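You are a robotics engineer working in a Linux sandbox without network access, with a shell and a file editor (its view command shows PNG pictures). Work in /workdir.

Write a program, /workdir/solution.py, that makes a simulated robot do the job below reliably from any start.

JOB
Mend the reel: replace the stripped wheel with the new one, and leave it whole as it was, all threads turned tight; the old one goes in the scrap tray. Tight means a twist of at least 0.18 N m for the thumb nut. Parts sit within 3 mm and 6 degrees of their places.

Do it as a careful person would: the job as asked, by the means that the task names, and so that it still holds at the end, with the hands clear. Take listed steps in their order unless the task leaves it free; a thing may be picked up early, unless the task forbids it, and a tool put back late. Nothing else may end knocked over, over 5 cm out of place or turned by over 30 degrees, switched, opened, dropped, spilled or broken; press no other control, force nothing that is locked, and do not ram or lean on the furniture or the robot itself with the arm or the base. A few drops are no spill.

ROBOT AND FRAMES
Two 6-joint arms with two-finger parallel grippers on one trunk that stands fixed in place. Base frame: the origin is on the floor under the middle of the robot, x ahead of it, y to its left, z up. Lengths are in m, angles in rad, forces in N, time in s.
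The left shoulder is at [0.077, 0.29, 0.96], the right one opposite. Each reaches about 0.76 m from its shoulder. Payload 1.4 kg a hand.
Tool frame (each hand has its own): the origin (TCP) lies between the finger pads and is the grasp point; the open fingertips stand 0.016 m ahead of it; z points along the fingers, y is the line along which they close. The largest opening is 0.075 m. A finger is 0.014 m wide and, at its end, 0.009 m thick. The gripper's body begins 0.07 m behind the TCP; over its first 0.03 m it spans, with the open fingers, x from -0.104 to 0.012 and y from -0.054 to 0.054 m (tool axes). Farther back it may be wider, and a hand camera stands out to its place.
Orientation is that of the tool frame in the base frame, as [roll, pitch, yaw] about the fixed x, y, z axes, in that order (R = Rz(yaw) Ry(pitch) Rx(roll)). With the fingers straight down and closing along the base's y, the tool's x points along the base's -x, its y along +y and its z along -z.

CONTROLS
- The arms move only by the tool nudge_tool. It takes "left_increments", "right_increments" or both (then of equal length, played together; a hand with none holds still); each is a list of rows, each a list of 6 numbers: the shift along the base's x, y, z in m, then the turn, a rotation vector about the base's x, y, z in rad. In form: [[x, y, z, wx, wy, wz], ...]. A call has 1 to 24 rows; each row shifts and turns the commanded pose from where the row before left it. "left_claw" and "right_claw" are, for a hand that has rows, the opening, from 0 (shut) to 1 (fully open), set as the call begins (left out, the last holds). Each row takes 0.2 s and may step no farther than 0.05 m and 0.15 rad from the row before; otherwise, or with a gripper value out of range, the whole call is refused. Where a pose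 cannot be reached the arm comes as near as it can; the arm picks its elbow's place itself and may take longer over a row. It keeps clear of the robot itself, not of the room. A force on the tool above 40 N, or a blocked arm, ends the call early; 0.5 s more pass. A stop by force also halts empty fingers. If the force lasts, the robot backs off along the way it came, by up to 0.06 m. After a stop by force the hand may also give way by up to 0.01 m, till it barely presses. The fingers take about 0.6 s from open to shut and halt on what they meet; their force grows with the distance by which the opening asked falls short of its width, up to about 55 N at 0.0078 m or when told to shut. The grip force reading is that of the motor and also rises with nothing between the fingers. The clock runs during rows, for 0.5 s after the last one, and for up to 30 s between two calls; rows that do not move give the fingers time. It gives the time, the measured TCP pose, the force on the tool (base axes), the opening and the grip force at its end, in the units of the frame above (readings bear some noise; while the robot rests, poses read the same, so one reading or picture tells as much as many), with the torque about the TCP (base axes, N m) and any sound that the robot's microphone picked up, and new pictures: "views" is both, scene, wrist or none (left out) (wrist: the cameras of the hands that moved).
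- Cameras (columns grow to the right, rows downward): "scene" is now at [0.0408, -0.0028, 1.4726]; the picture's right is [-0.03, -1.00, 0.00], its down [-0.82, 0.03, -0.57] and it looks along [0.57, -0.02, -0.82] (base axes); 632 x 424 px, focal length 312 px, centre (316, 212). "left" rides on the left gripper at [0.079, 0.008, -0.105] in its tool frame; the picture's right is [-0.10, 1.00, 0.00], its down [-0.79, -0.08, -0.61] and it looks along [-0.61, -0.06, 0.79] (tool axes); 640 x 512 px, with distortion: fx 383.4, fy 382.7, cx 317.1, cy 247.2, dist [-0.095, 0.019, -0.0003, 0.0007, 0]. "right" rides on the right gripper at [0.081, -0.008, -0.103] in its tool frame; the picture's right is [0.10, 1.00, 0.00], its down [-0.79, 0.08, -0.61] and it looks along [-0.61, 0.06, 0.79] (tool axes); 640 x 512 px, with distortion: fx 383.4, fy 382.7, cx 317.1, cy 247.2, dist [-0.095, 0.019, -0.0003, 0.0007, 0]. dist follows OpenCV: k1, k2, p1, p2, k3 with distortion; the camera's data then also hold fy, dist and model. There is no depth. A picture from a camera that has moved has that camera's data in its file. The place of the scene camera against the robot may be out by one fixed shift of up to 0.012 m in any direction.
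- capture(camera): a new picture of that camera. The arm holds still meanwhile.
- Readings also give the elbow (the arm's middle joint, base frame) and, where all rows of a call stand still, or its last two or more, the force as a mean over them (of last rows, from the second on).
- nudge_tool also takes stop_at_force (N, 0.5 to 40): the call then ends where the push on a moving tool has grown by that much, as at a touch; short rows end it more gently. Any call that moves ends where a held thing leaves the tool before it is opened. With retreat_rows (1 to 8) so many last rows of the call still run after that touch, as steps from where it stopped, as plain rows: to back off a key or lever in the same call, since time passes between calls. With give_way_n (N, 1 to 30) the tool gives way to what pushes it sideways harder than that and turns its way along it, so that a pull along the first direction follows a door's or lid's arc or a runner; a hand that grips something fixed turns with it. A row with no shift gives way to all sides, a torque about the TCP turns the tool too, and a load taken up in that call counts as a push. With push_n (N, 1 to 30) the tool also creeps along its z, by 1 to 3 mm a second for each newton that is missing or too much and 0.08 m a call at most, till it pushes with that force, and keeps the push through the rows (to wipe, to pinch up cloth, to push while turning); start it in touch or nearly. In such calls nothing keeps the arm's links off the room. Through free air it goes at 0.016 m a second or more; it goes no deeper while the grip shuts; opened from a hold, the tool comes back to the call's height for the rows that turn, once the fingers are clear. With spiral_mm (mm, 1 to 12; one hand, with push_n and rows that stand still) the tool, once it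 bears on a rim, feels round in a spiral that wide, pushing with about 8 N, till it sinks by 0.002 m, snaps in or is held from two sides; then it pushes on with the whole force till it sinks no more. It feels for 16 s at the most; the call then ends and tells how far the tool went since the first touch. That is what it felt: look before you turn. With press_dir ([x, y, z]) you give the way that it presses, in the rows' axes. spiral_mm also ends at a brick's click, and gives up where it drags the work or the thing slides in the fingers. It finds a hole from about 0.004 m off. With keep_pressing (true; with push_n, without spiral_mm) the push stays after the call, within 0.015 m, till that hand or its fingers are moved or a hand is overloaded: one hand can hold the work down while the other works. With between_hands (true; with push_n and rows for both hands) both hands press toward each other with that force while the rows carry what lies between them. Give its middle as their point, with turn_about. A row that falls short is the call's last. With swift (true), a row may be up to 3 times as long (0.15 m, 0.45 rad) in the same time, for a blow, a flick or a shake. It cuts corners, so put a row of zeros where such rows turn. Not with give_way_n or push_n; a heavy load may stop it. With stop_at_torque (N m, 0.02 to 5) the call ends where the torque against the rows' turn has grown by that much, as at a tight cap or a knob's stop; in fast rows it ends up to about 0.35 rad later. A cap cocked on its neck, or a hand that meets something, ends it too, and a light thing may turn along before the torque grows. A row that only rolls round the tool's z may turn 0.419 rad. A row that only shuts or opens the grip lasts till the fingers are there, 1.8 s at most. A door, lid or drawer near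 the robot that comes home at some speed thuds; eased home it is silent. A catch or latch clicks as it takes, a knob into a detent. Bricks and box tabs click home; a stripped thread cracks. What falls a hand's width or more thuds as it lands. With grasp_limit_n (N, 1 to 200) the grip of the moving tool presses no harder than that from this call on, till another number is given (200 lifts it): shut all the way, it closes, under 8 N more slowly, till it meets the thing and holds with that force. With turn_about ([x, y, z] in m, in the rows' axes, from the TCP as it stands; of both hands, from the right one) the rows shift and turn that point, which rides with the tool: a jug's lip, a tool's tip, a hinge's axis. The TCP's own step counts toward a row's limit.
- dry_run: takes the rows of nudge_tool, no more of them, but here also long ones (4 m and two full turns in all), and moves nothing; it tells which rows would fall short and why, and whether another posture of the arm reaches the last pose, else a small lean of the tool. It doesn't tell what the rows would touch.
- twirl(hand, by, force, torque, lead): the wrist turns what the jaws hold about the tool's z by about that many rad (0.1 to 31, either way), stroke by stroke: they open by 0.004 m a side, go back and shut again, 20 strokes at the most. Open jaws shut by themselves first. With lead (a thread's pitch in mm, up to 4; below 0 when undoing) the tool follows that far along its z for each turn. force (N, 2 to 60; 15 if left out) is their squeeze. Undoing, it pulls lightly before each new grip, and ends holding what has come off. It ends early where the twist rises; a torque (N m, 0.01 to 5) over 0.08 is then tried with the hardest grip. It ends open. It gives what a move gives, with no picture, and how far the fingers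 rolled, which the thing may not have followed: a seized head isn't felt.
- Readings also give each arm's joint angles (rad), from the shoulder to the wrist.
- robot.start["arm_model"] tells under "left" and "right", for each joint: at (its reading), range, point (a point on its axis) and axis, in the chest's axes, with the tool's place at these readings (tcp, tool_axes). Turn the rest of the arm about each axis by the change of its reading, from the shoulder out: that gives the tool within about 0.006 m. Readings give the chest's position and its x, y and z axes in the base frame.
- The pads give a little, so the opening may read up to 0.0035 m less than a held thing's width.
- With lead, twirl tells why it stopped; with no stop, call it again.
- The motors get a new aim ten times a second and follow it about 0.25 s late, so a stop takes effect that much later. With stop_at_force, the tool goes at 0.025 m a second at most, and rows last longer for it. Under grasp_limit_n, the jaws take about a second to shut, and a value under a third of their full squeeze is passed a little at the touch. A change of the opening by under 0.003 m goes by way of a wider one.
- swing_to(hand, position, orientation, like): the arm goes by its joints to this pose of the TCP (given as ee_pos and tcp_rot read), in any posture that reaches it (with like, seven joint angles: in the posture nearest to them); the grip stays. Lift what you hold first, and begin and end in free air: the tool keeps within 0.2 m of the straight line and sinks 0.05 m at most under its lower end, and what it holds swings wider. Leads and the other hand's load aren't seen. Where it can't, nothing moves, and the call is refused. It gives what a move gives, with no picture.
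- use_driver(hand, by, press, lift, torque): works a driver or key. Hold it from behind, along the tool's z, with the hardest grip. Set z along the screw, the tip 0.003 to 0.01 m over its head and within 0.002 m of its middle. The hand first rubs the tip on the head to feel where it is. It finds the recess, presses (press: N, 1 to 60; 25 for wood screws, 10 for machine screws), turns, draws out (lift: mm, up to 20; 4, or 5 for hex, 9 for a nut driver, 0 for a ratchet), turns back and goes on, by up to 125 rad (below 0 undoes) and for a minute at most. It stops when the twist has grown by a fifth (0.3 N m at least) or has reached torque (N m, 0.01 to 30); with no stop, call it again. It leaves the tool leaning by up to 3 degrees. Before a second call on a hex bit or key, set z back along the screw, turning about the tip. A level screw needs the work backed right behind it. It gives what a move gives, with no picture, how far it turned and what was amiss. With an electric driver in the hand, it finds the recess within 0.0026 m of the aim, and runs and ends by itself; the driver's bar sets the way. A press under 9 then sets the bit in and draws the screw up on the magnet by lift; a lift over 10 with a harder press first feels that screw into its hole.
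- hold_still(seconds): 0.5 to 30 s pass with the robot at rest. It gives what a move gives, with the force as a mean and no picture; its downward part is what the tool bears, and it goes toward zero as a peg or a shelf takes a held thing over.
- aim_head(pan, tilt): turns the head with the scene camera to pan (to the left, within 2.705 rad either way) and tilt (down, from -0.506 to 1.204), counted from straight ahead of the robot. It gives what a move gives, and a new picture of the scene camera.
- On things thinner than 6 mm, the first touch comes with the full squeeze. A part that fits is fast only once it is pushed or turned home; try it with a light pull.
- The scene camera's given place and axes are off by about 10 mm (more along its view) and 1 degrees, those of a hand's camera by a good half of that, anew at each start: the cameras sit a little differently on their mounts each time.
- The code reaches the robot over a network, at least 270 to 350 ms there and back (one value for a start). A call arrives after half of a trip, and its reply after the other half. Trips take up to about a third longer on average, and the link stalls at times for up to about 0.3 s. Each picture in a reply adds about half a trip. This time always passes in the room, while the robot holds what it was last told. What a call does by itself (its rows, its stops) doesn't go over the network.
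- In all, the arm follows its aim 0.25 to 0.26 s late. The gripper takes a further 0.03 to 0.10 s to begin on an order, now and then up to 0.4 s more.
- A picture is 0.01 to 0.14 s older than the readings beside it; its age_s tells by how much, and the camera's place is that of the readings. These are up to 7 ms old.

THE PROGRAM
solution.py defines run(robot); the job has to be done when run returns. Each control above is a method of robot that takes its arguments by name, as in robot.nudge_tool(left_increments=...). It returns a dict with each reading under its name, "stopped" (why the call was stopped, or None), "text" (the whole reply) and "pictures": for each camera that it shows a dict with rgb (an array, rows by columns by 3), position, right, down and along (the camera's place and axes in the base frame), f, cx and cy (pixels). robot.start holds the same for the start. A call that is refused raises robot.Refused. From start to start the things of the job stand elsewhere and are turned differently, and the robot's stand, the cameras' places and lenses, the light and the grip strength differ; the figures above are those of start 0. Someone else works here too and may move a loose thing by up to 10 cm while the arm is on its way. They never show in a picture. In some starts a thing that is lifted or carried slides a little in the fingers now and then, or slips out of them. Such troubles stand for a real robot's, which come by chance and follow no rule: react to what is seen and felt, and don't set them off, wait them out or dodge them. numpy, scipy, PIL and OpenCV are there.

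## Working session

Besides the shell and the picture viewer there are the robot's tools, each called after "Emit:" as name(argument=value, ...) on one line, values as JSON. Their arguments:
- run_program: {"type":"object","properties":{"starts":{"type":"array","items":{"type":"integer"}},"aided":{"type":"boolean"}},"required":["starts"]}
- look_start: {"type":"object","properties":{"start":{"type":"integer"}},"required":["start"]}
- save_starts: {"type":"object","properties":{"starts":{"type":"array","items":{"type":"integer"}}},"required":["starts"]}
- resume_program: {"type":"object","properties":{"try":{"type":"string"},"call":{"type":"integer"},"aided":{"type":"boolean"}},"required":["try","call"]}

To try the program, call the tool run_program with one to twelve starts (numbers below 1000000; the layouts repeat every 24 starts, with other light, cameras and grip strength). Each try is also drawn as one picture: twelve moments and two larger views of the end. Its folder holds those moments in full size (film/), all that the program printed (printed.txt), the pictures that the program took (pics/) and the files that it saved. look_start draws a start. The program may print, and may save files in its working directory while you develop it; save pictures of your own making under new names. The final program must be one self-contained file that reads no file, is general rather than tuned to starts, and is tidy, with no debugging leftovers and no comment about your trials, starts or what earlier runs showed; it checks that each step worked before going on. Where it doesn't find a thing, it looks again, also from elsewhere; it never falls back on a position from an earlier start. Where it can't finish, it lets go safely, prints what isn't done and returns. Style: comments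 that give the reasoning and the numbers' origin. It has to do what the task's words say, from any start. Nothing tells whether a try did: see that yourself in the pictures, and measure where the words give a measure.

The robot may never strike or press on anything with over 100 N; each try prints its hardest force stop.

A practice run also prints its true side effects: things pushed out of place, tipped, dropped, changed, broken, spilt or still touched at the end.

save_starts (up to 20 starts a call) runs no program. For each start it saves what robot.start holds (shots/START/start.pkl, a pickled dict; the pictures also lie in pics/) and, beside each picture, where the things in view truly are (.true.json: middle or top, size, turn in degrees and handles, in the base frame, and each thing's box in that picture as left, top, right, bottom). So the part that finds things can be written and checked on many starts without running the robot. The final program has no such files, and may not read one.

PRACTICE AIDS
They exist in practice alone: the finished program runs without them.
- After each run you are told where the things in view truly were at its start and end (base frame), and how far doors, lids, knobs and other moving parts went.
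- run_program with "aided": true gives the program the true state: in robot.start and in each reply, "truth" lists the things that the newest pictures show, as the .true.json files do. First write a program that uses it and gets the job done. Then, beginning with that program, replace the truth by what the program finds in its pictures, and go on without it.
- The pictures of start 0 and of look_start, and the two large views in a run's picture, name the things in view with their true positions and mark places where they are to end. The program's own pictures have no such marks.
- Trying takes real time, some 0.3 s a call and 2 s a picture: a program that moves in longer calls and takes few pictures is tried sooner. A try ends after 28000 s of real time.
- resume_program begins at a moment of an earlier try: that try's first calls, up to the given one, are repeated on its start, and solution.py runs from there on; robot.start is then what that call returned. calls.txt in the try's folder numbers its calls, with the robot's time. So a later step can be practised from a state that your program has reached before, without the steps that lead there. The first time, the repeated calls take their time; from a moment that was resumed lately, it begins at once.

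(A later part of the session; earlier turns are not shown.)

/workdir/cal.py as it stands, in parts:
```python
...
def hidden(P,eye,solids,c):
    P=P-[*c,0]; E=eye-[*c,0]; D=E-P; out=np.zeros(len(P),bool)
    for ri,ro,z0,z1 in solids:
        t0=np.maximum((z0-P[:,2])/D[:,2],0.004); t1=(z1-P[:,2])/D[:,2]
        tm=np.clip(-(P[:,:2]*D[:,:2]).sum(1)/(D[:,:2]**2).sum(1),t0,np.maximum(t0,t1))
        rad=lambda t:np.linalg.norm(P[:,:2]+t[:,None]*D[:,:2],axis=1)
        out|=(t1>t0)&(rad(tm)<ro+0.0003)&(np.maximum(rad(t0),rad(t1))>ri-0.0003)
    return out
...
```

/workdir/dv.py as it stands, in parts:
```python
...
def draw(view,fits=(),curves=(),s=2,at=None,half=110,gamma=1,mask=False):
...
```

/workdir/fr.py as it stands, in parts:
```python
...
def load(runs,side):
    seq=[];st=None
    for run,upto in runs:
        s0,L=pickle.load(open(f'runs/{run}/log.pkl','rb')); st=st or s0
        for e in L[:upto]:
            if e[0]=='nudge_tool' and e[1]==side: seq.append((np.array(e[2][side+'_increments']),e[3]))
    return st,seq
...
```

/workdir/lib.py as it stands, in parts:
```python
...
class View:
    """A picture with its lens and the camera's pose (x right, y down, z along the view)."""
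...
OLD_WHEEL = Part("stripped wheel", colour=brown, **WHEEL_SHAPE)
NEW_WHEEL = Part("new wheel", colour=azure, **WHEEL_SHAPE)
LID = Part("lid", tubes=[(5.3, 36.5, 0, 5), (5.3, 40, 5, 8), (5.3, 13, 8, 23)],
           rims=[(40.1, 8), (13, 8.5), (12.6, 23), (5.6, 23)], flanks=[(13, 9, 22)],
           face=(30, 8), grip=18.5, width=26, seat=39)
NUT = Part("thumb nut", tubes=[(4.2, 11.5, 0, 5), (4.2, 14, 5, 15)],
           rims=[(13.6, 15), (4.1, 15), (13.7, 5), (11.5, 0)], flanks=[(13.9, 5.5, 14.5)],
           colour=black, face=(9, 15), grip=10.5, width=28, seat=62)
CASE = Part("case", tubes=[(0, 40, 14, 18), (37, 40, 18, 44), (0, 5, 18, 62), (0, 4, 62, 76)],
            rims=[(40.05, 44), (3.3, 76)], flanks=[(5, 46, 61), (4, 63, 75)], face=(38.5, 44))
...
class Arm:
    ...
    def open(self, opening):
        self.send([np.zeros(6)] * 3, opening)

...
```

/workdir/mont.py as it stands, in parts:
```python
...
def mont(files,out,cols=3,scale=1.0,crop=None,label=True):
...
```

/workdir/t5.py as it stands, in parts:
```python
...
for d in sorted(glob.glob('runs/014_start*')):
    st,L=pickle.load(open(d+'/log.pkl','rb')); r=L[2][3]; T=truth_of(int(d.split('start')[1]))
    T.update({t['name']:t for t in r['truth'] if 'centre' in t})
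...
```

```bash
cd /workdir && grep -v "allow a turn" runs/015_start5/printed.txt | sed -n '420,660p' | cut -c1-190
```

```text
[ 288  674.0]       mv r  3 by[0.72 0.56 1.4 ] err[ 1.18 -0.12  0.99] [-0.07 -0.28  0.06] w22.7 tw-0.06 
[ 289  674.0]     plate ok  n72 sh0.91 st0.4 d[ 0.06 -0.19  0.43] r[ 0.05 -0.11 -0.07] prior[1.9  2.09 1.63] sd[0.39 0.42 0.19]
[ 289  674.0]     fit new wheel      ok  n59 sh0.68 st0.9 at[ 2.23  0.65 80.05] tilt[-0.11  0.43] d[ 0.14 -0.01 -0.01]  T[ 393. -169.  831.] y170 t2
[ 289  674.0]     fit case           ok  n50 sh0.98 st0.3 at[1.02 0.51 0.05] tilt[-0.01 -0.  ] d[-0.03 -0.08  0.05]  T[ 402. -169.  785.] y-90 t0
[ 290  676.9]       mv r  3 by[-1.16 -0.34 -0.55] err[0.97 1.23 2.41] [ 0.05 -0.35  0.13] w22.7 tw0.03 
[ 291  678.6]       mv r  3 by[-0.97 -1.23 -2.41] err[-2.82 -1.01 -2.61] [-0.24  0.42 -0.06] w22.7 tw0.01 
[ 292  680.3]       mv r  3 by[2.82 1.01 2.61] err[-0.91 -0.15  0.39] [ 0.04 -0.01 -0.04] w22.7 tw-0.04 
[ 293  682.1]       mv r  3 by[ 0.91  0.15 -0.39] err[0.58 0.62 0.54] [-0.   -0.13  0.21] w22.7 tw-0.01 
[ 294  683.8]       mv r  3 by[-0.58 -0.62 -0.54] err[-0.55 -0.13 -0.86] [-0.01 -0.02  0.06] w22.7 tw-0.01 
[ 295  683.8]     plate ok  n76 sh0.95 st0.7 d[ 0.36 -0.8  -0.24] r[-0.04 -0.1  -0.29] prior[1.75 1.76 1.61] sd[0.38 0.42 0.19]
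[ 295  683.8]     fit new wheel      ok  n58 sh0.66 st0.9 at[-0.06  1.06 78.9 ] tilt[-0.2  -0.49] d[ 0.04 -0.15  0.1 ]  T[ 391. -168.  830.] y170 t2
[ 295  683.8]     fit case           ok  n49 sh0.98 st0.3 at[1.06 0.48 0.05] tilt[-0.   -0.01] d[ 0.05 -0.03  0.05]  T[ 402. -169.  785.] y-90 t0
[ 296  686.5]       mv r  3 by[ 1.21 -0.34  0.62] err[-0.74  0.02  0.08] [ 0.18 -0.22  0.18] w22.7 tw0.05 
[ 297  688.2]       mv r  3 by[ 0.74 -0.02 -0.08] err[ 0.25  0.42 -0.16] [-0.08  0.19  0.12] w22.7 tw0.07 
[ 298  689.9]       mv r  3 by[-0.25 -0.42  0.16] err[ 0.99 -0.13  0.35] [0.06 0.12 0.04] w22.7 tw-0.01 
[ 299  691.7]       mv r  3 by[-0.99  0.13 -0.35] err[0.83 0.15 0.44] [-0.19  0.02 -0.08] w22.7 tw0.07 
[ 300  693.4]       mv r  3 by[-0.83 -0.15 -0.44] err[-0.35 -0.79  0.57] [-0.09 -0.12 -0.06] w22.7 tw0.01 
[ 301  693.4]     plate ok  n76 sh0.95 st0.2 d[ 0.   -0.01  0.14] r[ 0.01 -0.06  0.05] prior[1.79 1.9  1.6 ] sd[0.39 0.42 0.19]
[ 301  693.4]     fit new wheel      ok  n56 sh0.64 st1.0 at[ 0.76 -0.34 79.93] tilt[-0.1  -0.02] d[ 0.1  -0.1   0.08]  T[ 392. -169.  831.] y169 t1
[ 301  693.4]     fit case           ok  n50 sh0.98 st0.3 at[1.06 0.48 0.05] tilt[-0.   -0.01] d[-0.01  0.    0.05]  T[ 402. -169.  785.] y-90 t0
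[ 302  696.1]       mv r  3 by[ 0.34  0.83 -0.42] err[-1.63 -0.48 -1.4 ] [-0.09  0.37  0.02] w22.7 tw0.03 
[ 303  697.9]       mv r  3 by[1.63 0.48 1.4 ] err[-0.33 -0.31 -0.63] [-0.02  0.03 -0.07] w22.7 tw-0.02 
[ 304  699.7]       mv r  3 by[0.33 0.31 0.63] err[ 0.15  0.09 -0.11] [-0.01 -0.03  0.01] w22.7 tw0.03 
[ 305  699.7]     plate ok  n75 sh0.94 st0.4 d[-0.17  0.48  0.01] r[ 0.06 -0.05  0.11] prior[1.63 1.63 1.55] sd[0.38 0.42 0.19]
[ 305  699.7]     fit new wheel      ok  n56 sh0.64 st1.0 at[ 1.2   0.08 79.39] tilt[0.03 0.06] d[-0.  -0.1  0.1]  T[ 392. -169.  830.] y169 t1
[ 305  699.7]     fit case           ok  n50 sh0.98 st0.4 at[1.04 0.59 0.06] tilt[-0.01 -0.  ] d[-0.02  0.11  0.06]  T[ 402. -169.  785.] y-90 t0
[ 306  702.8]       mv r  3 by[-0.17  0.48  0.1 ] err[ 0.31 -0.09  0.38] [-0.01 -0.1  -0.06] w22.5 tw0.02 
[ 307  704.5]       mv r  3 by[-0.31  0.09 -0.38] err[ 0.41 -0.71 -0.07] [ 0.05  0.02 -0.05] w22.5 tw-0.05 
[ 308  706.2]       mv r  3 by[-0.41  0.71  0.07] err[ 0.85 -0.12  1.2 ] [-0.06 -0.33 -0.3 ] w22.5 tw0.02 
[ 309  708.0]       mv r  3 by[-0.85  0.12 -1.2 ] err[-0.53  0.37 -0.1 ] [ 0.12  0.07 -0.05] w22.5 tw-0.04 
[ 310  709.7]       mv r  3 by[ 0.53 -0.37  0.1 ] err[ 0.58  0.88 -0.02] [ 0.05  0.04 -0.06] w22.5 tw-0.05 
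[ 311  709.7]     plate ok  n73 sh0.95 st0.2 d[-0.13  0.37 -0.12] r[-0.   -0.    0.06] prior[1.65 1.84 1.57] sd[0.41 0.44 0.19]
[ 311  709.7]     fit new wheel      ok  n56 sh0.64 st1.1 at[ 1.88  1.2  79.48] tilt[-0.08 -0.04] d[ 0.15 -0.08  0.04]  T[ 393. -168.  831.] y169 t1
[ 311  709.7]     fit case           ok  n48 sh0.96 st0.4 at[1.04 0.59 0.06] tilt[-0. -0.] d[ 0.01 -0.    0.06]  T[ 402. -169.  785.] y-90 t0
[ 312  712.5]       mv r  3 by[-0.79 -0.6   0.02] err[0.73 0.33 1.08] [ 0.09 -0.23 -0.02] w22.5 tw-0.06 
[ 313  714.3]       mv r  3 by[-0.73 -0.33 -1.08] err[-0.12  0.18  0.44] [-0.03 -0.02  0.07] w22.5 tw-0.01 
[ 314  716.0]       mv r  3 by[ 0.12 -0.18 -0.44] err[-0.25 -0.12 -0.08] [-0.02  0.09 -0.06] w22.5 tw-0.03 
[ 315  717.8]       mv r  3 by[0.25 0.12 0.08] err[-0.25 -0.2  -0.08] [-0.02  0.09 -0.06] w22.5 tw-0.01 
[ 316  719.5]       mv r  3 by[0.25 0.2  0.08] err[ 0.72 -0.05 -0.18] [ 0.04 -0.16  0.09] w22.5 tw-0.07 
[ 316  719.5] lower [ 401. -153.  797.] 0.005
[ 317  721.2]       mv r  3 by[-0.72  0.05 -5.  ] err[ 0.02 -0.08  1.37] [ 0.   -0.03  0.06] w22.5 tw-0.02 contact
[ 318  723.0]       mv r  3 by[-0.02  0.08 -5.  ] err[-0.12  0.15  0.07] [0.   0.03 0.08] w22.5 tw0.03 contact
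[ 319  724.7]       mv r  3 by[ 0.12 -0.15 -5.  ] err[ 0.27 -0.15 -1.87] [-0.02  0.03  0.06] w22.5 tw-0.01 contact
[ 320  726.4]       mv r  3 by[-0.27  0.15 -5.  ] err[-0.79 -0.79 -1.41] [-0.18  0.1  -0.11] w22.5 tw0.00 contact
[ 321  728.1]       mv r  3 by[ 0.79  0.79 -5.  ] err[-0.83 -0.27 -0.82] [-0.25  0.23  0.03] w22.5 tw-0.02 contact
[ 322  729.9]       mv r  3 by[ 0.83  0.27 -5.  ] err[-0.61 -0.86 -1.2 ] [-0.11  0.2  -0.09] w22.5 tw-0.01 contact
[ 323  731.6]       mv r  3 by[ 0.61  0.86 -5.  ] err[-0.88 -0.54 -0.22] [-0.13  0.25 -0.03] w22.5 tw-0.03 contact
[ 324  733.4]       mv r  3 by[ 0.88  0.54 -5.  ] err[-0.75 -0.02 -1.33] [-0.16  0.33  0.01] w22.5 tw0.01 contact
[ 325  735.1]       mv r  3 by[ 0.75  0.02 -5.  ] err[-0.52 -0.62 -1.74] [-0.12  0.24 -0.07] w22.5 tw-0.02 contact
[ 326  736.8]       mv r  3 by[ 0.52  0.62 -3.  ] err[-1.05 -0.   -2.79] [-0.04 -0.05  0.1 ] w22.5 tw-0.03 contact
[ 327  738.6]       mv r  3 by[ 1.05  0.   -3.  ] err[-0.57 -0.46  1.12] [-0.07  0.02  0.07] w22.5 tw-0.04 contact
[ 328  740.3]       mv r  3 by[ 0.57  0.46 -3.  ] err[-0.66 -0.31  2.68] [-0.01  0.07 -0.07] w22.5 tw0.01 contact
[ 329  742.0]       mv r  3 by[ 0.66  0.31 -5.  ] err[-0.68 -0.25  4.89] [-0.07  0.05  0.04] w22.5 tw-0.06 contact
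[ 329  742.0]   lower -> 0.001
[ 329  742.0] leave_post right new wheel
[ 332  747.6]       mv r  7 by[ 0.    0.   22.97] err[ 1.01  1.13 -2.3 ] [ 0.37 -0.5   0.14] w40.3 tw0.02 
[ 333  750.4]       mv r  8 by[-1.01 -1.13 25.27] err[-0.35  0.34 -0.15] [ 0.23 -0.02 -0.06] w40.3 tw0.03 
[ 334  753.0]       mv r  7 by[ 0.35 -0.34 23.12] err[0.31 0.11 1.57] [ 0.03  0.04 -0.1 ] w40.3 tw-0.02 
[ 335  753.0]     plate ok  n79 sh0.96 st0.3 d[ 0.16 -0.28  0.12] r[-0.06 -0.07 -0.12] prior[1.86 1.97 1.64] sd[0.42 0.45 0.21]
[ 335  753.0]     fit case           ok  n98 sh0.87 st0.4 at[1.26 0.43 0.05] tilt[-0.02 -0.01] d[ 0.21 -0.16  0.05]  T[ 402. -170.  785.] y-90 t0
[ 335  753.0]     fit new wheel      ok  n96 sh0.84 st0.4 at[ 1.18  0.51 18.36] tilt[ 0.1  -0.01] d[-0.07  0.07  0.36]  T[ 391. -169.  770.] y169 t0
[ 335  753.0] mount lid
[ 335  753.0] seek lid function
[ 335  753.0] look_over_bench 0
[ 336  758.5]       mv r 15 by[-150.37 -227.59  131.7 ] err[1.4  0.84 0.52] [0.26 0.09 0.11] w40.3 tw-0.07 
[ 337  759.9]   seek -> [ 495. -290.  753.]
[ 337  759.9] come_over_post right 0.406 0.262 0.075
[ 337  759.9] get_bearings right
[ 338  764.8]       mv r 15 by[ 150.32  225.92 -133.63] err[-1.78 -2.57 -0.07] [-0.22  0.64 -0.47] w40.3 tw-0.05 
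[ 340  766.9]     plate ok  n90 sh0.97 st0.2 d[-0.29  0.07 -0.11] r[ 0.01  0.01 -0.09] prior[1.88 2.16 1.63] sd[0.37 0.42 0.2 ]
[ 340  766.9]     fit case           ok  n93 sh0.82 st0.5 at[1.34 0.51 0.06] tilt[-0.02 -0.01] d[0.08 0.08 0.06]  T[ 402. -170.  785.] y-90 t0
[ 340  766.9]   come_over_post -> View
[ 340  766.9] take_from_bench right lid [ 495. -290.  753.] 0.023 0.262
[ 340  766.9] get_bearings right
[ 341  770.8]       mv r  9 by[  93.15 -133.89  -46.39] err[1.54 3.86 2.3 ] [-0.23 -0.58  0.69] w75.0 tw0.01 
[ 343  772.3]     plate NO  n23 sh0.85 st0.7 d[ 0.73 -1.46 -0.25] r[-0.2  -0.12 -0.1 ] prior[2.74 2.81 2.27] sd[0.87 0.79 1.61]
[ 343  772.3]     fit lid            ok  n113 sh0.73 st0.5 at[  91.88 -140.37    0.52] tilt[-0.12 -0.09] d[-0.86 -3.05  0.52]  T[ 481. -308.  751.] y-111 t0
[ 344  775.5]       mv r  4 by[ -2.59  -6.85 -21.79] err[ 1.79 -0.86  1.75] [-0.21 -0.24 -0.07] w75.0 tw-0.03 
[ 345  775.5]     plate NO  n24 sh0.83 st0.6 d[ 0.68 -1.32 -0.03] r[-0.15 -0.11 -0.09] prior[2.79 2.83 2.27] sd[0.86 0.83 1.51]
[ 345  775.5]     fit lid            ok  n111 sh0.72 st0.2 at[  91.96 -140.2     0.57] tilt[-0.18 -0.12] d[0.08 0.17 0.57]  T[ 481. -308.  751.] y-111 t0
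[ 347  781.6]       mv r  3 by[  0.04   1.09 -13.15] err[ 0.05 -1.25  0.12] [-0.28  0.12 -0.17] w42.1 tw-0.02 
[ 348  781.6]     plate ok  n26 sh0.84 st0.6 d[ 0.78 -1.33 -0.21] r[-0.16 -0.1  -0.14] prior[2.81 2.83 2.26] sd[0.92 0.88 1.45]
[ 348  781.6]     fit lid            ok  n97 sh0.67 st0.7 at[  91.2  -138.55    0.5 ] tilt[-0.03  0.09] d[-0.76  1.65  0.5 ]  T[ 481. -308.  751.] y-111 t0
[ 349  785.5]       mv r  3 by[-0.14  1.53 -6.19] err[-1.11  0.03 -1.19] [ 0.21 -0.07 -0.01] w42.1 tw0.03 
[ 350  787.3]       mv r  3 by[ 1.11 -0.03  1.19] err[-1.39 -0.31 -1.5 ] [ 0.22  0.11 -0.13] w42.1 tw0.03 
[ 351  789.0]       mv r  3 by[1.39 0.31 1.5 ] err[-1.41 -0.13 -1.62] [ 0.14  0.14 -0.07] w42.1 tw-0.02 
[ 352  790.7]       mv r  3 by[1.41 0.13 1.62] err[0.68 0.06 0.27] [-0.07 -0.05  0.08] w42.1 tw-0.05 
[ 353  792.5]       mv r  3 by[-0.68 -0.06 -0.27] err[ 1.35 -0.32  0.5 ] [ 0.17 -0.22 -0.23] w42.1 tw0.03 
[ 353  792.5] close_on right lid [ 494. -291.  753.] [ 0.  0. -0.]
[ 355  797.2]       mv r  5 by[ 0.  0. 12.] err[-1.22 -0.13 -3.21] [0.   0.36 0.04] w25.3 tw-0.01 
[ 356  797.2]     plate ok  n25 sh0.83 st0.5 d[0.66 0.55 0.45] r[ 0.03 -0.09  0.15] prior[2.04 2.   1.89] sd[0.86 0.82 1.38]
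[ 356  797.2]     fit lid            ok  n83 sh0.72 st1.7 at[  89.58 -139.37    9.7 ] tilt[0.46 0.04] d[ 0.41 -0.12  0.77]  T[ 480. -309.  761.] y-110 t0
[ 357  801.1]       mv r  9 by[ 0.  0. 28.] err[-0.17  0.09 -0.79] [ 0.    0.15 -0.04] w25.3 tw-0.01 
[ 357  801.1] set_on_post right 0.406
[ 358  806.0]       mv r 18 by[-88.19 139.19  49.57] err[ 0.88 -0.5   2.04] [0.09 0.07 0.09] w25.3 tw0.06 
[ 359  806.0]     plate ok  n56 sh0.92 st0.3 d[-0.32  0.42  0.01] r[-0.09 -0.04  0.06] prior[1.88 2.12 1.63] sd[0.58 0.62 0.21]
[ 359  806.0]     fit lid            ok  n85 sh0.74 st1.8 at[ 2.53 -0.1  88.43] tilt[ 0.17 -0.22] d[0.54 0.14 0.68]  T[ 392. -170.  840.] y-85 t0
[ 359  806.0]     fit case           ok  n37 sh0.97 st0.1 at[1.29 0.48 0.01] tilt[0. 0.] d[-0.04 -0.03  0.01]  T[ 402. -170.  785.] y-90 t0
[ 360  808.7]       mv r  3 by[-1.32  0.69 -8.94] err[0.43 0.49 1.21] [0.35 0.04 0.04] w25.3 tw0.08 
[ 361  810.4]       mv r  3 by[-0.43 -0.49 -1.21] err[ 0.22 -0.18 -0.29] [-0.16 -0.26 -0.21] w25.3 tw0.05 
[ 362  812.2]       mv r  3 by[-0.22  0.18  0.29] err[ 0.29 -0.19 -0.29] [-0.22 -0.29 -0.24] w25.3 tw-0.01 
[ 363  813.9]       mv r  3 by[-0.29  0.19  0.29] err[ 0.01 -0.6  -0.97] [-0.17  0.02  0.02] w25.3 tw-0.05 
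[ 364  815.6]       mv r  3 by[-0.01  0.6   0.97] err[-0.47 -0.13 -0.52] [-0.02  0.09  0.07] w25.3 tw0.00 
[ 365  815.6]     plate ok  n58 sh0.91 st0.1 d[0.07 0.08 0.16] r[-0.01  0.03 -0.04] prior[1.81 1.92 1.6 ] sd[0.47 0.55 0.2 ]
[ 365  815.6]     fit lid            ok  n83 sh0.72 st1.7 at[ 0.73  0.3  78.84] tilt[0.07 0.03] d[0.54 0.15 0.66]  T[ 391. -169.  830.] y-85 t0
[ 365  815.6]     fit case           ok  n34 sh1.00 st0.1 at[1.35 0.37 0.01] tilt[ 0. -0.] d[ 0.06 -0.11  0.01]  T[ 402. -170.  785.] y-90 t0
[ 366  818.5]       mv r  3 by[0.59 0.07 0.66] err[0.75 0.28 0.34] [ 0.12 -0.08  0.03] w25.3 tw-0.01 
[ 367  820.2]       mv r  3 by[-0.75 -0.28 -0.34] err[-0.89 -0.43  0.37] [-0.16  0.2   0.08] w25.3 tw0.00 
[ 368  822.0]       mv r  3 by[ 0.89  0.43 -0.37] err[-0.96  0.24 -0.79] [-0.    0.17 -0.1 ] w25.3 tw0.07 
[ 369  823.7]       mv r  3 by[ 0.96 -0.24  0.79] err[ 1.05  0.03 -0.2 ] [ 0.06  0.02 -0.18] w25.3 tw-0.01 
[ 370  825.4]       mv r  3 by[-1.05 -0.03  0.2 ] err[0.95 0.5  2.05] [ 0.21 -0.35 -0.09] w25.3 tw-0.03 
[ 371  825.4]     plate ok  n53 sh0.87 st0.2 d[ 0.18 -0.    0.19] r[-0.04 -0.   -0.09] prior[1.72 1.76 1.59] sd[0.5  0.57 0.2 ]
[ 371  825.4]     fit lid            ok  n86 sh0.75 st1.7 at[ 2.34  1.06 81.4 ] tilt[-0.33 -0.23] d[0.57 0.15 0.64]  T[ 392. -169.  833.] y-85 t0
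[ 371  825.4]     fit case           ok  n35 sh0.97 st0.1 at[1.4  0.29 0.02] tilt[0. 0.] d[ 0.05 -0.08  0.02]  T[ 402. -170.  785.] y-90 t0
[ 372  828.2]       mv r  3 by[-0.78 -0.66 -1.89] err[-0.01  0.07  1.33] [ 0.05 -0.11  0.07] w25.3 tw-0.01 
[ 373  829.9]       mv r  3 by[ 0.01 -0.07 -1.33] err[-0.96  0.46 -1.01] [-0.15  0.25  0.18] w25.3 tw-0.01 
[ 374  831.6]       mv r  3 by[ 0.96 -0.46  1.01] err[-0.89  0.49  0.01] [-0.02  0.16 -0.11] w25.3 tw0.06 
[ 375  833.4]       mv r  3 by[ 0.89 -0.49 -0.01] err[-0.8   0.32  0.01] [-0.03  0.15 -0.07] w25.3 tw-0.03 
[ 376  835.1]       mv r  3 by[ 0.8  -0.32 -0.01] err[-0.34 -0.31  0.16] [-0.01  0.09 -0.14] w25.3 tw-0.05 
[ 377  835.1]     plate ok  n57 sh0.90 st0.4 d[ 0.13 -0.43  0.01] r[-0.04  0.07 -0.11] prior[1.59 1.7  1.55] sd[0.49 0.56 0.2 ]
[ 377  835.1]     fit lid            ok  n86 sh0.75 st1.7 at[ 0.95  0.43 79.68] tilt[0.05 0.02] d[0.55 0.16 0.65]  T[ 391. -169.  831.] y-85 t0
[ 377  835.1]     fit case           ok  n35 sh0.97 st0.1 at[1.38 0.33 0.01] tilt[ 0. -0.] d[-0.02  0.04  0.01]  T[ 402. -170.  785.] y-90 t0
[ 377  835.1] lower [ 403. -153.  819.] 0.005
[ 378  837.8]       mv r  3 by[ 0.41 -0.11 -5.  ] err[ 1.49  0.08 -1.53] [ 0.06 -0.42  0.13] w24.7 tw-0.04 contact
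[ 379  839.6]       mv r  3 by[-1.49 -0.08 -5.  ] err[-1.14 -0.53 -2.53] [-0.1   0.15  0.17] w24.7 tw-0.01 contact
[ 380  841.3]       mv r  3 by[ 1.14  0.53 -5.  ] err[-0.08  0.22 -0.07] [-0.07  0.05  0.26] w24.7 tw0.01 contact
[ 381  843.1]       mv r  3 by[ 0.08 -0.22 -5.  ] err[ 0.1  -0.01 -0.11] [ 0.02 -0.12 -0.03] w24.7 tw0.04 contact
[ 382  844.9]       mv r  3 by[-0.1   0.01 -5.  ] err[-0.1  -0.28 -0.46] [ 0.01 -0.05 -0.04] w24.7 tw-0.01 contact
[ 383  846.6]       mv r  3 by[ 0.1   0.28 -5.  ] err[-0.52  0.29 -0.99] [ 0.   -0.07 -0.05] w24.7 tw-0.01 contact
[ 384  848.3]       mv r  3 by[ 0.52 -0.29 -3.  ] err[-0.17  0.32 -0.35] [ 0.04 -0.12 -0.06] w24.7 tw0.03 contact
[ 385  850.1]       mv r  3 by[ 0.17 -0.32 -3.  ] err[-0.56 -0.49  1.17] [ 0.17  0.   -0.1 ] w24.7 tw-0.05 contact
[ 386  851.8]       mv r  3 by[ 0.56  0.49 -3.  ] err[-0.24 -0.34  3.  ] [ 0.1  -0.07 -0.11] w24.7 tw0.00 contact
[ 387  853.5]       mv r  3 by[ 0.24  0.34 -5.  ] err[-0.47 -0.23  4.76] [ 0.13 -0.08 -0.07] w24.7 tw0.00 contact
[ 387  853.5]   lower -> -0.000
[ 387  853.5] leave_post right lid
[ 390  859.4]       mv r  8 by[ 0.    0.   24.06] err[ 0.33  0.19 -0.28] [-0.01 -0.03  0.03] w41.8 tw-0.02 
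[ 391  862.2]       mv r  8 by[-0.33 -0.19 24.34] err[-0.13  0.15 -0.83] [-0.03  0.05  0.02] w41.8 tw-0.02 
[ 392  862.2]     plate ok  n79 sh0.93 st0.2 d[-0.07 -0.03  0.09] r[-0.01 -0.1  -0.07] prior[1.83 1.89 1.62] sd[0.42 0.46 0.2 ]
[ 392  862.2]     fit lid            ok  n104 sh0.75 st0.3 at[ 1.07  0.49 39.03] tilt[-0.01 -0.01] d[-0.31  0.16  0.03]  T[ 391. -169.  790.] y-85 t0
[ 392  862.2]     fit lid            ok  n113 sh0.80 st0.2 at[ 1.03  0.51 39.11] tilt[0.04 0.05] d[-0.04  0.02  0.11]  T[ 391. -169.  790.] y-85 t0
[ 392  862.2] mount thumb nut
[ 392  862.2] seek thumb nut function
[ 392  862.2] look_over_bench 0
[ 393  867.6]       mv r 15 by[-152.81 -227.17  134.08] err[-0.81  2.11 -1.01] [ 0.47  0.32 -0.18] w41.8 tw-0.01 
[ 394  868.9]   seek -> [391. -31. 753.]
[ 394  868.9] plan_strokes
[ 394  868.9]   plan_strokes -> (right, 0.406, 1.396)
[ 394  868.9] come_over_post right 0.406 0.262 0.075
[ 394  868.9] get_bearings right
[ 395  873.8]       mv r 15 by[ 152.34  224.7  -132.1 ] err[ 0.11 -3.28 -1.44] [-0.12  0.14 -0.52] w41.8 tw-0.05 
[ 397  875.9]     plate ok  n87 sh0.95 st0.2 d[-0.3   0.17 -0.02] r[0.05 0.01 0.03] prior[1.87 2.12 1.62] sd[0.39 0.43 0.2 ]
[ 397  875.9]     fit lid            ok  n96 sh0.70 st0.1 at[ 1.06  0.5  39.01] tilt[ 0.01 -0.  ] d[-0.01  0.01  0.01]  T[ 391. -169.  790.] y-85 t0
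[ 397  875.9]   come_over_post -> View
[ 397  875.9] take_from_bench right thumb nut [391. -31. 753.] 0.681 0.262
[ 397  875.9] get_bearings right
[ 398  879.7]       mv r  8 by[-12.17 124.18 -53.29] err[1.74 1.33 3.14] [ 0.26 -0.57  0.45] w75.1 tw-0.09 
[ 400  881.8]     plate ok  n35 sh0.90 st0.4 d[-0.25  0.71  0.04] r[0.17 0.02 0.12] prior[2.32 2.32 1.85] sd[1.33 0.39 1.33]
[ 400  881.8]     fit thumb nut      ok  n60 sh0.71 st1.0 at[-15.67 124.62  -2.01] tilt[-0.01 -0.09] d[-4.43  3.28 -2.01]  T[373. -47. 747.] y-123 t0
[ 401  885.2]       mv r  5 by[ -6.8    2.23 -24.96] err[ 0.57 -0.66  0.11] [ 0.06 -0.41  0.65] w54.9 tw0.03 
[ 402  885.2]     plate ok  n37 sh0.90 st0.2 d[-0.22  0.24  0.1 ] r[-0.06 -0.07 -0.02] prior[2.09 2.   1.78] sd[1.41 0.23 1.19]
[ 402  885.2]     fit thumb nut      ok  n57 sh0.66 st0.8 at[-17.21 123.21   0.52] tilt[0.18 0.08] d[-1.55 -1.41  0.52]  T[373. -47. 747.] y-123 t0
[ 404  890.0]       mv r  3 by[ -1.3   -0.18 -10.2 ] err[-0.92 -0.65 -1.96] [-0.2  -0.02 -0.07] w43.9 tw0.06 
[ 405  890.0]     plate ok  n44 sh0.86 st0.3 d[0.54 0.08 0.03] r[-0.02 -0.02 -0.06] prior[1.94 1.75 1.73] sd[0.48 0.12 0.82]
[ 405  890.0]     fit thumb nut      ok  n54 sh0.61 st0.7 at[-16.11 124.3   -1.1 ] tilt[0.42 0.3 ] d[ 1.11  1.09 -1.1 ]  T[373. -47. 747.] y-123 t0
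[ 406  893.4]       mv r  3 by[ 2.58  1.85 -5.57] err[-2.9  -2.05  0.46] [-0.38  0.36 -0.01] w43.8 tw0.07 
[ 407  895.1]       mv r  3 by[ 2.9   2.05 -0.46] err[-2.44 -2.19  0.43] [-0.46  0.66 -0.09] w43.8 tw-0.01 
[ 408  896.9]       mv r  3 by[ 2.44  2.19 -0.43] err[-2.55 -2.17  0.29] [-0.51  0.57  0.05] w43.8 tw-0.01 
[ 409  898.7]       mv r  3 by[ 2.55  2.17 -0.29] err[-2.65 -1.5   0.48] [-0.49  0.48  0.03] w43.8 tw0.02 
[ 410  900.4]       mv r  3 by[ 2.65  1.5  -0.48] err[-2.14 -1.92  0.25] [-0.4   0.62 -0.09] w43.8 tw0.03 
[ 410  900.4] close_on right thumb nut [387. -28. 752.] [-0.  0. -0.]
[ 412  905.2]       mv r  5 by[ 0.  0. 12.] err[11.    9.76 -6.04] [ 1.96 -2.33 -0.04] w25.9 tw-0.03 
[ 413  905.2]     plate ok  n28 sh0.85 st0.5 d[0.49 0.16 0.74] r[-0.03 -0.16 -0.11] prior[2.01 1.99 1.8 ] sd[1.42 0.11 1.1 ]
[ 413  905.2]     fit thumb nut      NO  n12 sh0.17 st1.2 at[ -5.06 133.96   3.96] tilt[-1.82 -1.41] d[ 0.25 -0.75  0.05]  T[393. -30. 753.] y-123 t5
[ 413  905.2]     fit thumb nut      NO  n26 sh0.44 st2.1 at[ -1.45 137.68   9.17] tilt[-2.62 -2.39] d[3.86 2.96 5.26] WIDE T[393. -30. 753.] y-123 t5
[ 414  910.1]       mv r  9 by[ 0.  0. 28.] err[0.68 0.8  0.22] [ 0.27 -0.43  0.11] w25.9 tw0.00 
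[ 414  910.1] set_on_post right 0.406
[ 415  914.0]       mv r 13 by[   7.37 -136.2    62.06] err[2.74 4.89 5.89] [ 0.5  -0.64  0.17] w25.9 tw-0.05 
[ 416  914.0]     plate ok  n68 sh0.96 st0.5 d[ 0.34 -0.77 -0.07] r[-0.04 -0.09 -0.22] prior[1.88 2.16 1.64] sd[0.61 0.58 0.23]
[ 416  914.0]     fit thumb nut      NO  n10 sh0.15 st2.5 at[  3.94   6.35 101.39] tilt[0.92 0.13] d[0.33 0.   1.08]  T[ 402. -160.  850.] y-139 t3
[ 416  914.0]     fit thumb nut      ok  n35 sh0.59 st3.4 at[ 14.68  11.   104.16] tilt[-10.83  -5.18] d[11.08  4.66  3.85] WIDE T[ 402. -160.  850.] y-139 t3
[ 416  914.0]     fit lid            ok  n85 sh0.70 st0.2 at[ 1.09  0.42 38.99] tilt[0.01 0.01] d[ 0.03 -0.08 -0.01]  T[ 391. -169.  790.] y-85 t0
[ 417  917.5]       mv r  4 by[-10.41  -9.05 -20.05] err[-4.99 -1.79 -1.94] [-0.19  0.97 -0.1 ] w25.9 tw-0.01 
[ 418  919.2]       mv r  3 by[ 4.99  1.79 -2.06] err[-1.41 -1.18  0.16] [-0.15  0.47  0.2 ] w25.9 tw-0.05 
[ 419  921.0]       mv r  3 by[ 1.41  1.18 -0.16] err[1.82 0.55 1.11] [ 0.14 -0.49  0.21] w25.9 tw0.01 
[ 420  922.7]       mv r  3 by[-1.82 -0.55 -1.11] err[0.62 0.1  0.2 ] [-0.05 -0.26 -0.04] w25.9 tw0.04 
[ 421  924.4]       mv r  3 by[-0.62 -0.1  -0.2 ] err[ 0.79 -0.3  -0.05] [-0.01 -0.21 -0.05] w25.9 tw0.03 
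[ 422  926.1]       mv r  3 by[-0.79  0.3   0.05] err[ 0.7  -0.06 -0.05] [ 0.   -0.21 -0.04] w25.9 tw0.02 
[ 423  926.1]     plate ok  n78 sh0.95 st0.3 d[-0.42  0.03  0.07] r[-0.08  0.14  0.  ] prior[2.15 2.13 1.76] sd[0.36 0.43 0.17]
[ 423  926.1]     fit thumb nut      ok  n27 sh0.47 st0.5 at[ 2.44  0.38 79.18] tilt[-0.43 -0.01] d[ 0.08 -0.05 -0.25]  T[ 391. -170.  825.] y-139 t9
[ 423  926.1]     fit thumb nut      ok  n47 sh0.76 st1.8 at[ 2.84  0.68 74.75] tilt[9.94 4.44] d[ 0.49  0.25 -4.67] WIDE T[ 391. -170.  825.] y-139 t9
[ 423  926.1]     fit lid            ok  n84 sh0.76 st0.2 at[ 1.08  0.43 39.03] tilt[-0.   -0.01] d[-0.01  0.    0.03]  T[ 391. -169.  790.] y-85 t0
[ 424  929.7]       mv r  3 by[-5.48 -1.92  4.02] err[0.08 0.23 2.81] [-0.02 -0.16 -0.07] w25.9 tw-0.01 
[ 425  931.4]       mv r  3 by[-0.08 -0.23 -2.81] err[-0.74 -0.29 -1.78] [ 0.13  0.24 -0.16] w25.9 tw-0.03 
[ 426  933.1]       mv r  3 by[0.74 0.29 1.78] err[-0.9  -0.22  1.61] [0.02 0.06 0.05] w25.9 tw-0.02 
[ 427  934.8]       mv r  3 by[ 0.9   0.22 -1.61] err[0.13 0.21 0.78] [ 0.06 -0.02  0.01] w25.9 tw0.06 
[ 428  936.6]       mv r  3 by[-0.13 -0.21 -0.78] err[ 0.32  0.18 -0.55] [ 0.05 -0.03  0.05] w25.9 tw-0.01 
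[ 429  936.6]     plate ok  n74 sh0.93 st0.1 d[-0.1  -0.06 -0.16] r[-0.03  0.03 -0.03] prior[1.88 1.97 1.64] sd[0.33 0.37 0.19]
[ 429  936.6]     fit thumb nut      ok  n49 sh0.79 st0.7 at[ 2.07  1.07 78.56] tilt[-0.49 -0.35] d[ 0.55  0.34 -0.54]  T[ 387. -171.  829.] y-139 t2
[ 429  936.6]     fit lid            ok  n88 sh0.74 st0.2 at[ 1.06  0.44 39.02] tilt[-0.   -0.01] d[-0.02  0.01  0.02]  T[ 391. -169.  790.] y-85 t0
[ 430  939.2]       mv r  3 by[-0.83 -0.5   1.01] err[-1.16 -0.18 -2.09] [0.09 0.09 0.02] w25.9 tw0.04 
[ 431  940.9]       mv r  3 by[1.16 0.18 2.09] err[1.22 0.18 2.3 ] [ 0.16  0.08 -0.11] w25.9 tw0.02 
[ 432  942.7]       mv r  3 by[-1.22 -0.18 -2.3 ] err[1.23 0.44 2.35] [-0.01 -0.02 -0.02] w25.9 tw0.00 
[ 433  944.4]       mv r  3 by[-1.23 -0.44 -2.35] err[1.96 0.25 1.92] [ 0.05 -0.23 -0.05] w25.9 tw-0.02 
[ 434  946.2]       mv r  3 by[-1.96 -0.25 -1.92] err[-0.58  0.02 -0.79] [-0.02 -0.06  0.06] w25.9 tw0.01 
[ 435  946.2]     plate ok  n78 sh0.95 st0.4 d[-0.18  0.44  0.18] r[ 0.01 -0.08  0.09] prior[1.8  1.79 1.58] sd[0.32 0.37 0.19]
[ 435  946.2]     fit thumb nut      ok  n45 sh0.73 st0.8 at[ 0.31 -0.03 78.71] tilt[0.04 0.04] d[ 0.29  0.31 -0.4 ]  T[ 386. -172.  829.] y-139 t2
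[ 435  946.2]     fit lid            ok  n82 sh0.69 st0.2 at[ 1.05  0.48 39.03] tilt[-0.   -0.01] d[-0.01  0.04  0.03]  T[ 391. -169.  790.] y-85 t0
[ 436  949.0]       mv r  3 by[0.74 0.49 0.78] err[-0.71 -0.4  -1.07] [-0.05  0.02  0.09] w25.9 tw-0.03 
[ 437  950.7]       mv r  3 by[0.71 0.4  1.07] err[-1.34 -0.7  -2.21] [-0.09  0.35  0.03] w25.9 tw0.01 
[ 438  952.4]       mv r  3 by[1.34 0.7  2.21] err[-0.1  -0.65  0.48] [-0.07  0.03 -0.24] w25.9 tw0.02 
[ 439  954.2]       mv r  3 by[ 0.1   0.65 -0.48] err[ 0.74 -0.47 -1.06] [-0.14  0.   -0.02] w25.9 tw-0.07 
[ 440  955.9]       mv r  3 by[-0.74  0.47  1.06] err[ 0.01 -0.51  0.  ] [-0.06 -0.16 -0.01] w25.9 tw-0.01 
[ 441  955.9]     plate ok  n77 sh0.93 st0.3 d[-0.07  0.44  0.16] r[0.07 0.04 0.02] prior[1.69 1.62 1.59] sd[0.32 0.37 0.19]
[ 441  955.9]     fit thumb nut      ok  n49 sh0.79 st0.5 at[ 1.12 -0.62 79.51] tilt[-0.08  0.19] d[ 0.21  0.17 -0.29]  T[ 387. -172.  830.] y-140 t2
[ 441  955.9]     fit lid            ok  n88 sh0.74 st0.1 at[ 1.06  0.52 39.02] tilt[ 0. -0.] d[0.01 0.04 0.02]  T[ 391. -169.  790.] y-85 t0
[ 442  958.8]       mv r  3 by[-0.03  1.06 -0.01] err[-1.3  -0.74 -0.4 ] [-0.27  0.2   0.01] w25.9 tw0.04 
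[ 443  960.6]       mv r  3 by[1.3  0.74 0.4 ] err[-0.67 -0.67 -1.23] [-0.02  0.26  0.  ] w25.9 tw0.00 
[ 444  962.3]       mv r  3 by[0.67 0.67 1.23] err[ 0.42 -0.19 -0.37] [ 0.07 -0.06  0.05] w25.9 tw-0.04 
[ 445  964.0]       mv r  3 by[-0.42  0.19  0.37] err[-0.05  0.46  0.05] [0.04 0.02 0.12] w25.9 tw0.02 
[ 446  965.7]       mv r  3 by[ 0.05 -0.46 -0.05] err[1.31 0.69 0.98] [ 0.2  -0.4  -0.14] w25.9 tw0.03 
[ 447  965.7]     plate ok  n73 sh0.90 st0.2 d[-0.07  0.04 -0.02] r[-0.04 -0.09 -0.  ] prior[1.71 1.79 1.55] sd[0.33 0.37 0.18]
[ 447  965.7]     fit thumb nut      ok  n45 sh0.73 st0.7 at[ 2.59  1.42 80.4 ] tilt[-0.45 -0.21] d[ 0.32  0.3  -0.39]  T[ 388. -170.  831.] y-140 t2
[ 447  965.7]     fit lid            ok  n88 sh0.73 st0.2 at[ 1.02  0.45 39.02] tilt[-0.   -0.01] d[-0.04 -0.07  0.02]  T[ 391. -169.  790.] y-85 t0
[ 448  968.5]       mv r  3 by[-1.4  -0.91 -0.85] err[ 0.18 -0.05  0.46] [-0.05  0.06 -0.1 ] w25.9 tw-0.01 
[ 449  970.2]       mv r  3 by[-0.18  0.05 -0.46] err[1.17 0.42 0.76] [ 0.16 -0.15 -0.08] w25.9 tw-0.03 
[ 450  972.0]       mv r  3 by[-1.17 -0.42 -0.76] err[0.87 1.21 0.68] [ 0.12 -0.16  0.11] w25.9 tw-0.05 
[ 451  973.7]       mv r  3 by[-0.87 -1.21 -0.68] err[0.05 0.14 0.02] [ 0.02 -0.04  0.11] w25.9 tw-0.04 
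[ 451  973.7] lower [ 398. -155.  844.] 0.003
[ 452  975.4]       mv r  3 by[-0.05 -0.14 -3.  ] err[-1.2  -0.02  0.06] [-0.05  0.08  0.07] w25.9 tw0.05 contact
[ 453  977.2]       mv r  3 by[ 1.2   0.02 -3.  ] err[-1.53 -0.17 -1.15] [-0.11  0.24 -0.11] w25.9 tw0.04 contact
[ 454  979.0]       mv r  3 by[ 1.53  0.17 -3.  ] err[-1.43 -0.09  2.71] [-0.11  0.21  0.  ] w25.9 tw0.02 contact
[ 455  980.7]       mv r  3 by[ 1.43  0.09 -5.  ] err[-1.05 -0.22  4.81] [-0.08  0.17 -0.08] w25.9 tw0.02 contact
[ 455  980.7]   lower -> 0.002
The thumb nut is held up 2 mm above its seat; lining it up again.
[ 457  983.7]       mv r  3 by[0.  0.  4.9] err[-0.84 -0.05 -0.82] [-0.05  0.13  0.08] w25.9 tw-0.03 
[ 458  985.5]       mv r  3 by[0.84 0.05 5.72] err[-0.98 -0.37 -1.  ] [-0.07  0.29 -0.1 ] w25.9 tw0.03 
[ 459  985.5]     plate ok  n74 sh0.94 st0.3 d[ 0.38 -0.26  0.09] r[-0.07  0.03 -0.04] prior[1.8  1.79 1.61] sd[0.37 0.4  0.2 ]
[ 459  985.5]     fit thumb nut      ok  n45 sh0.73 st0.6 at[-1.27  0.02 80.92] tilt[0.58 0.12] d[ 0.32  0.26 -0.39]  T[ 384. -171.  832.] y-140 t1
[ 459  985.5]     fit lid            ok  n86 sh0.74 st0.2 at[ 1.14  0.44 39.03] tilt[-0.  0.] d[ 0.12 -0.01  0.03]  T[ 391. -169.  790.] y-85 t0
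[ 460  988.5]       mv r  3 by[2.2  0.36 2.52] err[-0.14 -0.15 -0.52] [ 0.    0.14 -0.02] w25.9 tw-0.02 
[ 461  990.2]       mv r  3 by[ 0.14  0.15 -3.48] err[0.31 0.54 0.87] [ 0.04 -0.31  0.13] w25.9 tw0.04 
```

```bash
cd /workdir && cat dv.py && cat mont.py && ls runs/015_start5 && ls runs/015_start5/pics | head -5 && tail -30 runs/015_start5/printed.txt | cut -c1-200
```

```text
from lib import *
import pickle,glob,json,time
from mont import mont
np.set_printoptions(precision=2,suppress=True,linewidth=200)
def rpose(r,h): return pose(Rotation.from_euler('xyz',r[h+'_tcp_rot']).as_matrix(),r[h+'_ee_pos'])
def draw(view,fits=(),curves=(),s=2,at=None,half=110,gamma=1,mask=False):
    rgb=255*(view.rgb/255)**gamma
    if mask: rgb=rgb*(1-0.4*view.hidden[...,None])
    im=cv2.resize(rgb.clip(0,255).astype(np.uint8),None,fx=s,fy=s,interpolation=cv2.INTER_CUBIC)
    P=lambda u:tuple(int(round(k)) for k in np.clip((u+0.5)*s-0.5,-1e4,1e4))
    for f in fits:
        if f is None: continue
        for u,a in zip(f.found,f.agrees): cv2.circle(im,P(u),1,(0,255,0) if a else (255,0,255),-1)
    for C in curves:
        for u in view.project(C): cv2.circle(im,P(u),1,(255,255,0),-1)
    if at is not None:
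        u=view.project(at).astype(int).clip(0,[view.width,view.height]); h=half
        im=np.pad(im,((h*s,h*s),(h*s,h*s),(0,0)))[u[1]*s:(u[1]+2*h)*s,u[0]*s:(u[0]+2*h)*s]
    im=im[...,::-1].copy()
    return cv2.rotate(im,cv2.ROTATE_180) if view.width==640 and view.height==512 else im
def ring(r,z,n=40,c=(0,0)): return r*heading(np.linspace(0,2*np.pi,n,endpoint=False))+[*c,z]
def truth_of(n):
    T={}
    for f in glob.glob(f'shots/{n}/pics/*.true.json'):
        for t in json.load(open(f))['things']:
            if 'centre' in t: T[t['name']]=t
    return T
import sys,cv2,numpy as np
def mont(files,out,cols=3,scale=1.0,crop=None,label=True):
    ims=[]
    for f in files:
        im=cv2.imread(f) if isinstance(f,str) else f
        if crop: im=im[crop[1]:crop[3],crop[0]:crop[2]]
        im=cv2.resize(im,None,fx=scale,fy=scale,interpolation=cv2.INTER_CUBIC if scale>1 else cv2.INTER_AREA)
        if label and isinstance(f,str): cv2.putText(im,'/'.join(f.split('/')[-3:]).replace('/pics','')[-34:],(3,14),0,0.45,(0,255,255),1)
        ims.append(im)
    h=max(i.shape[0] for i in ims);w=max(i.shape[1] for i in ims)
    rows=(len(ims)+cols-1)//cols
    M=np.zeros((rows*h,cols*w,3),np.uint8)
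    for k,i in enumerate(ims): M[k//cols*h:k//cols*h+i.shape[0],k%cols*w:k%cols*w+i.shape[1]]=i
    cv2.imwrite(out,M)
if __name__=='__main__':
    import argparse
    p=argparse.ArgumentParser();p.add_argument('out');p.add_argument('files',nargs='+');p.add_argument('-c',type=int,default=3);p.add_argument('-s',type=float,default=1);p.add_argument('--crop',type=int,nargs=4)
    a=p.parse_args();mont(a.files,a.out,a.c,a.s,a.crop)
calls.txt
film
film.png
log.pkl
pics
printed.txt
solution.py
000_left.json
000_left.png
000_right.json
000_right.png
000_scene.json
The thumb nut is held up 2 mm above its seat; lining it up again.
[ 560 1150.5]   !! nudge_tool None ["right joints allow a turn about the tool's z of: [2.094, -2.094]"]
[ 561 1152.2]   !! nudge_tool None ["right joints allow a turn about the tool's z of: [2.094, -2.094]"]
[ 561 1152.2]       mv r  3 by[0.   0.   4.88] err[ 1.27  0.44 -0.95] [ 0.33 -0.51  0.06] w25.9 tw0.02 
[ 562 1153.9]   !! nudge_tool None ["right joints allow a turn about the tool's z of: [2.094, -2.094]"]
[ 562 1153.9]       mv r  3 by[-1.27 -0.44  5.83] err[1.   0.87 2.36] [ 0.07 -0.13 -0.03] w25.9 tw0.04 
[ 562 1153.9] CRASH ^^^^^^^^
  File "solution.py", line 1509, in run
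    Job(robot).mend()
    ~~~~~~~~~~~~~~~^^
  File "solution.py", line 1579, in g
    _say(name, *map(_brief, a)); r = f(self, *a, **k)
                                     ~^^^^^^^^^^^^^^^
  File "solution.py", line 1504, in mend
    self.mount(part)
    ~~~~~~~~~~^^^^^^
  File "solution.py", line 1579, in g
    _say(name, *map(_brief, a)); r = f(self, *a, **k)
                                     ~^^^^^^^^^^^^^^^
  File "solution.py", line 1492, in mount
    self.set_on_post(arm, post_yaw)
    ~~~~~~~~~~~~~~~~^^^^^^^^^^^^^^^
  File "solution.py", line 1579, in g
    _say(name, *map(_brief, a)); r = f(self, *a, **k)
                                     ~^^^^^^^^^^^^^^^
  File "solution.py", line 1354, in set_on_post
    raise Trouble(f"the {part.name} does not go onto the post")
<run_path>.Trouble: the thumb nut does not go onto the post

[ 562 1153.9] END real 802 cpu 79 [array([ 1.17, 14.36, 10.42,  3.97,  3.34,  3.38]), array([ 4. , 11. ,  7.5,  4. ,  4. ,  6. ])]
```

```bash
cd /workdir && cat > lg.py <<'EOF'
from dv import *
class Log:
    def __init__(s, run):
        d = glob.glob(f'runs/{run}*')[0]
        s.__dict__.update(pickle.load(open(d + '/log.pkl', 'rb')))
    def view(s, n, cam=None, hidden=None):
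        p = dict(s.pics[n]); p['rgb'] = cv2.imdecode(p['rgb'], -1)
        v = View(p, cam)
        if hidden is not None: v.hidden = np.unpackbits(hidden)[:v.hidden.size].reshape(v.hidden.shape)
        return v
    def at(s, n, name=None): return [f for f in s.fits if f['pic'] == n and (name is None or f['name'] == name)]
    def fview(s, f): return s.view(f['pic'], f['cam'], f['hidden'])
    def show(s, f, **k):
        class F: found = f['found']; agrees = f['agrees']
        k.setdefault('at', f['frame'][:3, 3]); im = draw(s.fview(f), [F], **k)
        cv2.putText(im, f"{f['pic']} {f['name']} {'ok' if f['sure'] else 'NO'}", (3, 14), 0, 0.5, (0, 255, 255), 1)
        return im
PARTS = {p.name: p for p in (OLD_WHEEL, NEW_WHEEL, LID, NUT, CASE)}
EOF
cat > t6.py <<'EOF'
from lg import *
L=Log('015')
ims=[L.show(L.at(n,'thumb nut')[-1],s=3,half=75,gamma=0.6) for n in (172,174,400,402,405,413,416,423,429)]
mont(ims,'v.png',3)
EOF
python3 t6.py; sed -n '404,414p' runs/015_start5/calls.txt | cut -c1-400
```

```text
404 890.0 s nudge_tool
405 890.4 s capture
406 893.4 s nudge_tool
407 895.1 s nudge_tool
408 896.9 s nudge_tool
409 898.7 s nudge_tool
410 900.4 s nudge_tool
411 903.1 s nudge_tool
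412 905.2 s nudge_tool
413 905.8 s capture
414 910.1 s nudge_toolTraceback (most recent call last):
  File "/workdir/t6.py", line 3, in <module>
    ims=[L.show(L.at(n,'thumb nut')[-1],s=3,half=75,gamma=0.6) for n in (172,174,400,402,405,413,416,423,429)]
         ~~~~~~^^^^^^^^^^^^^^^^^^^^^^^^^^^^^^^^^^^^^^^^^^^^^^^
TypeError: Log.show() got multiple values for argument 's'
```

View /workdir/v.png

```text
The path /workdir/v.png does not exist. Please provide a valid path.
```

```bash
cd /workdir && sed -i 's/def show(s, f, \*\*k):/def show(self, f, **k):/; s/im = draw(s.fview(f)/im = draw(self.fview(f)/' lg.py && python3 t6.py
```

```text
(no output)
```

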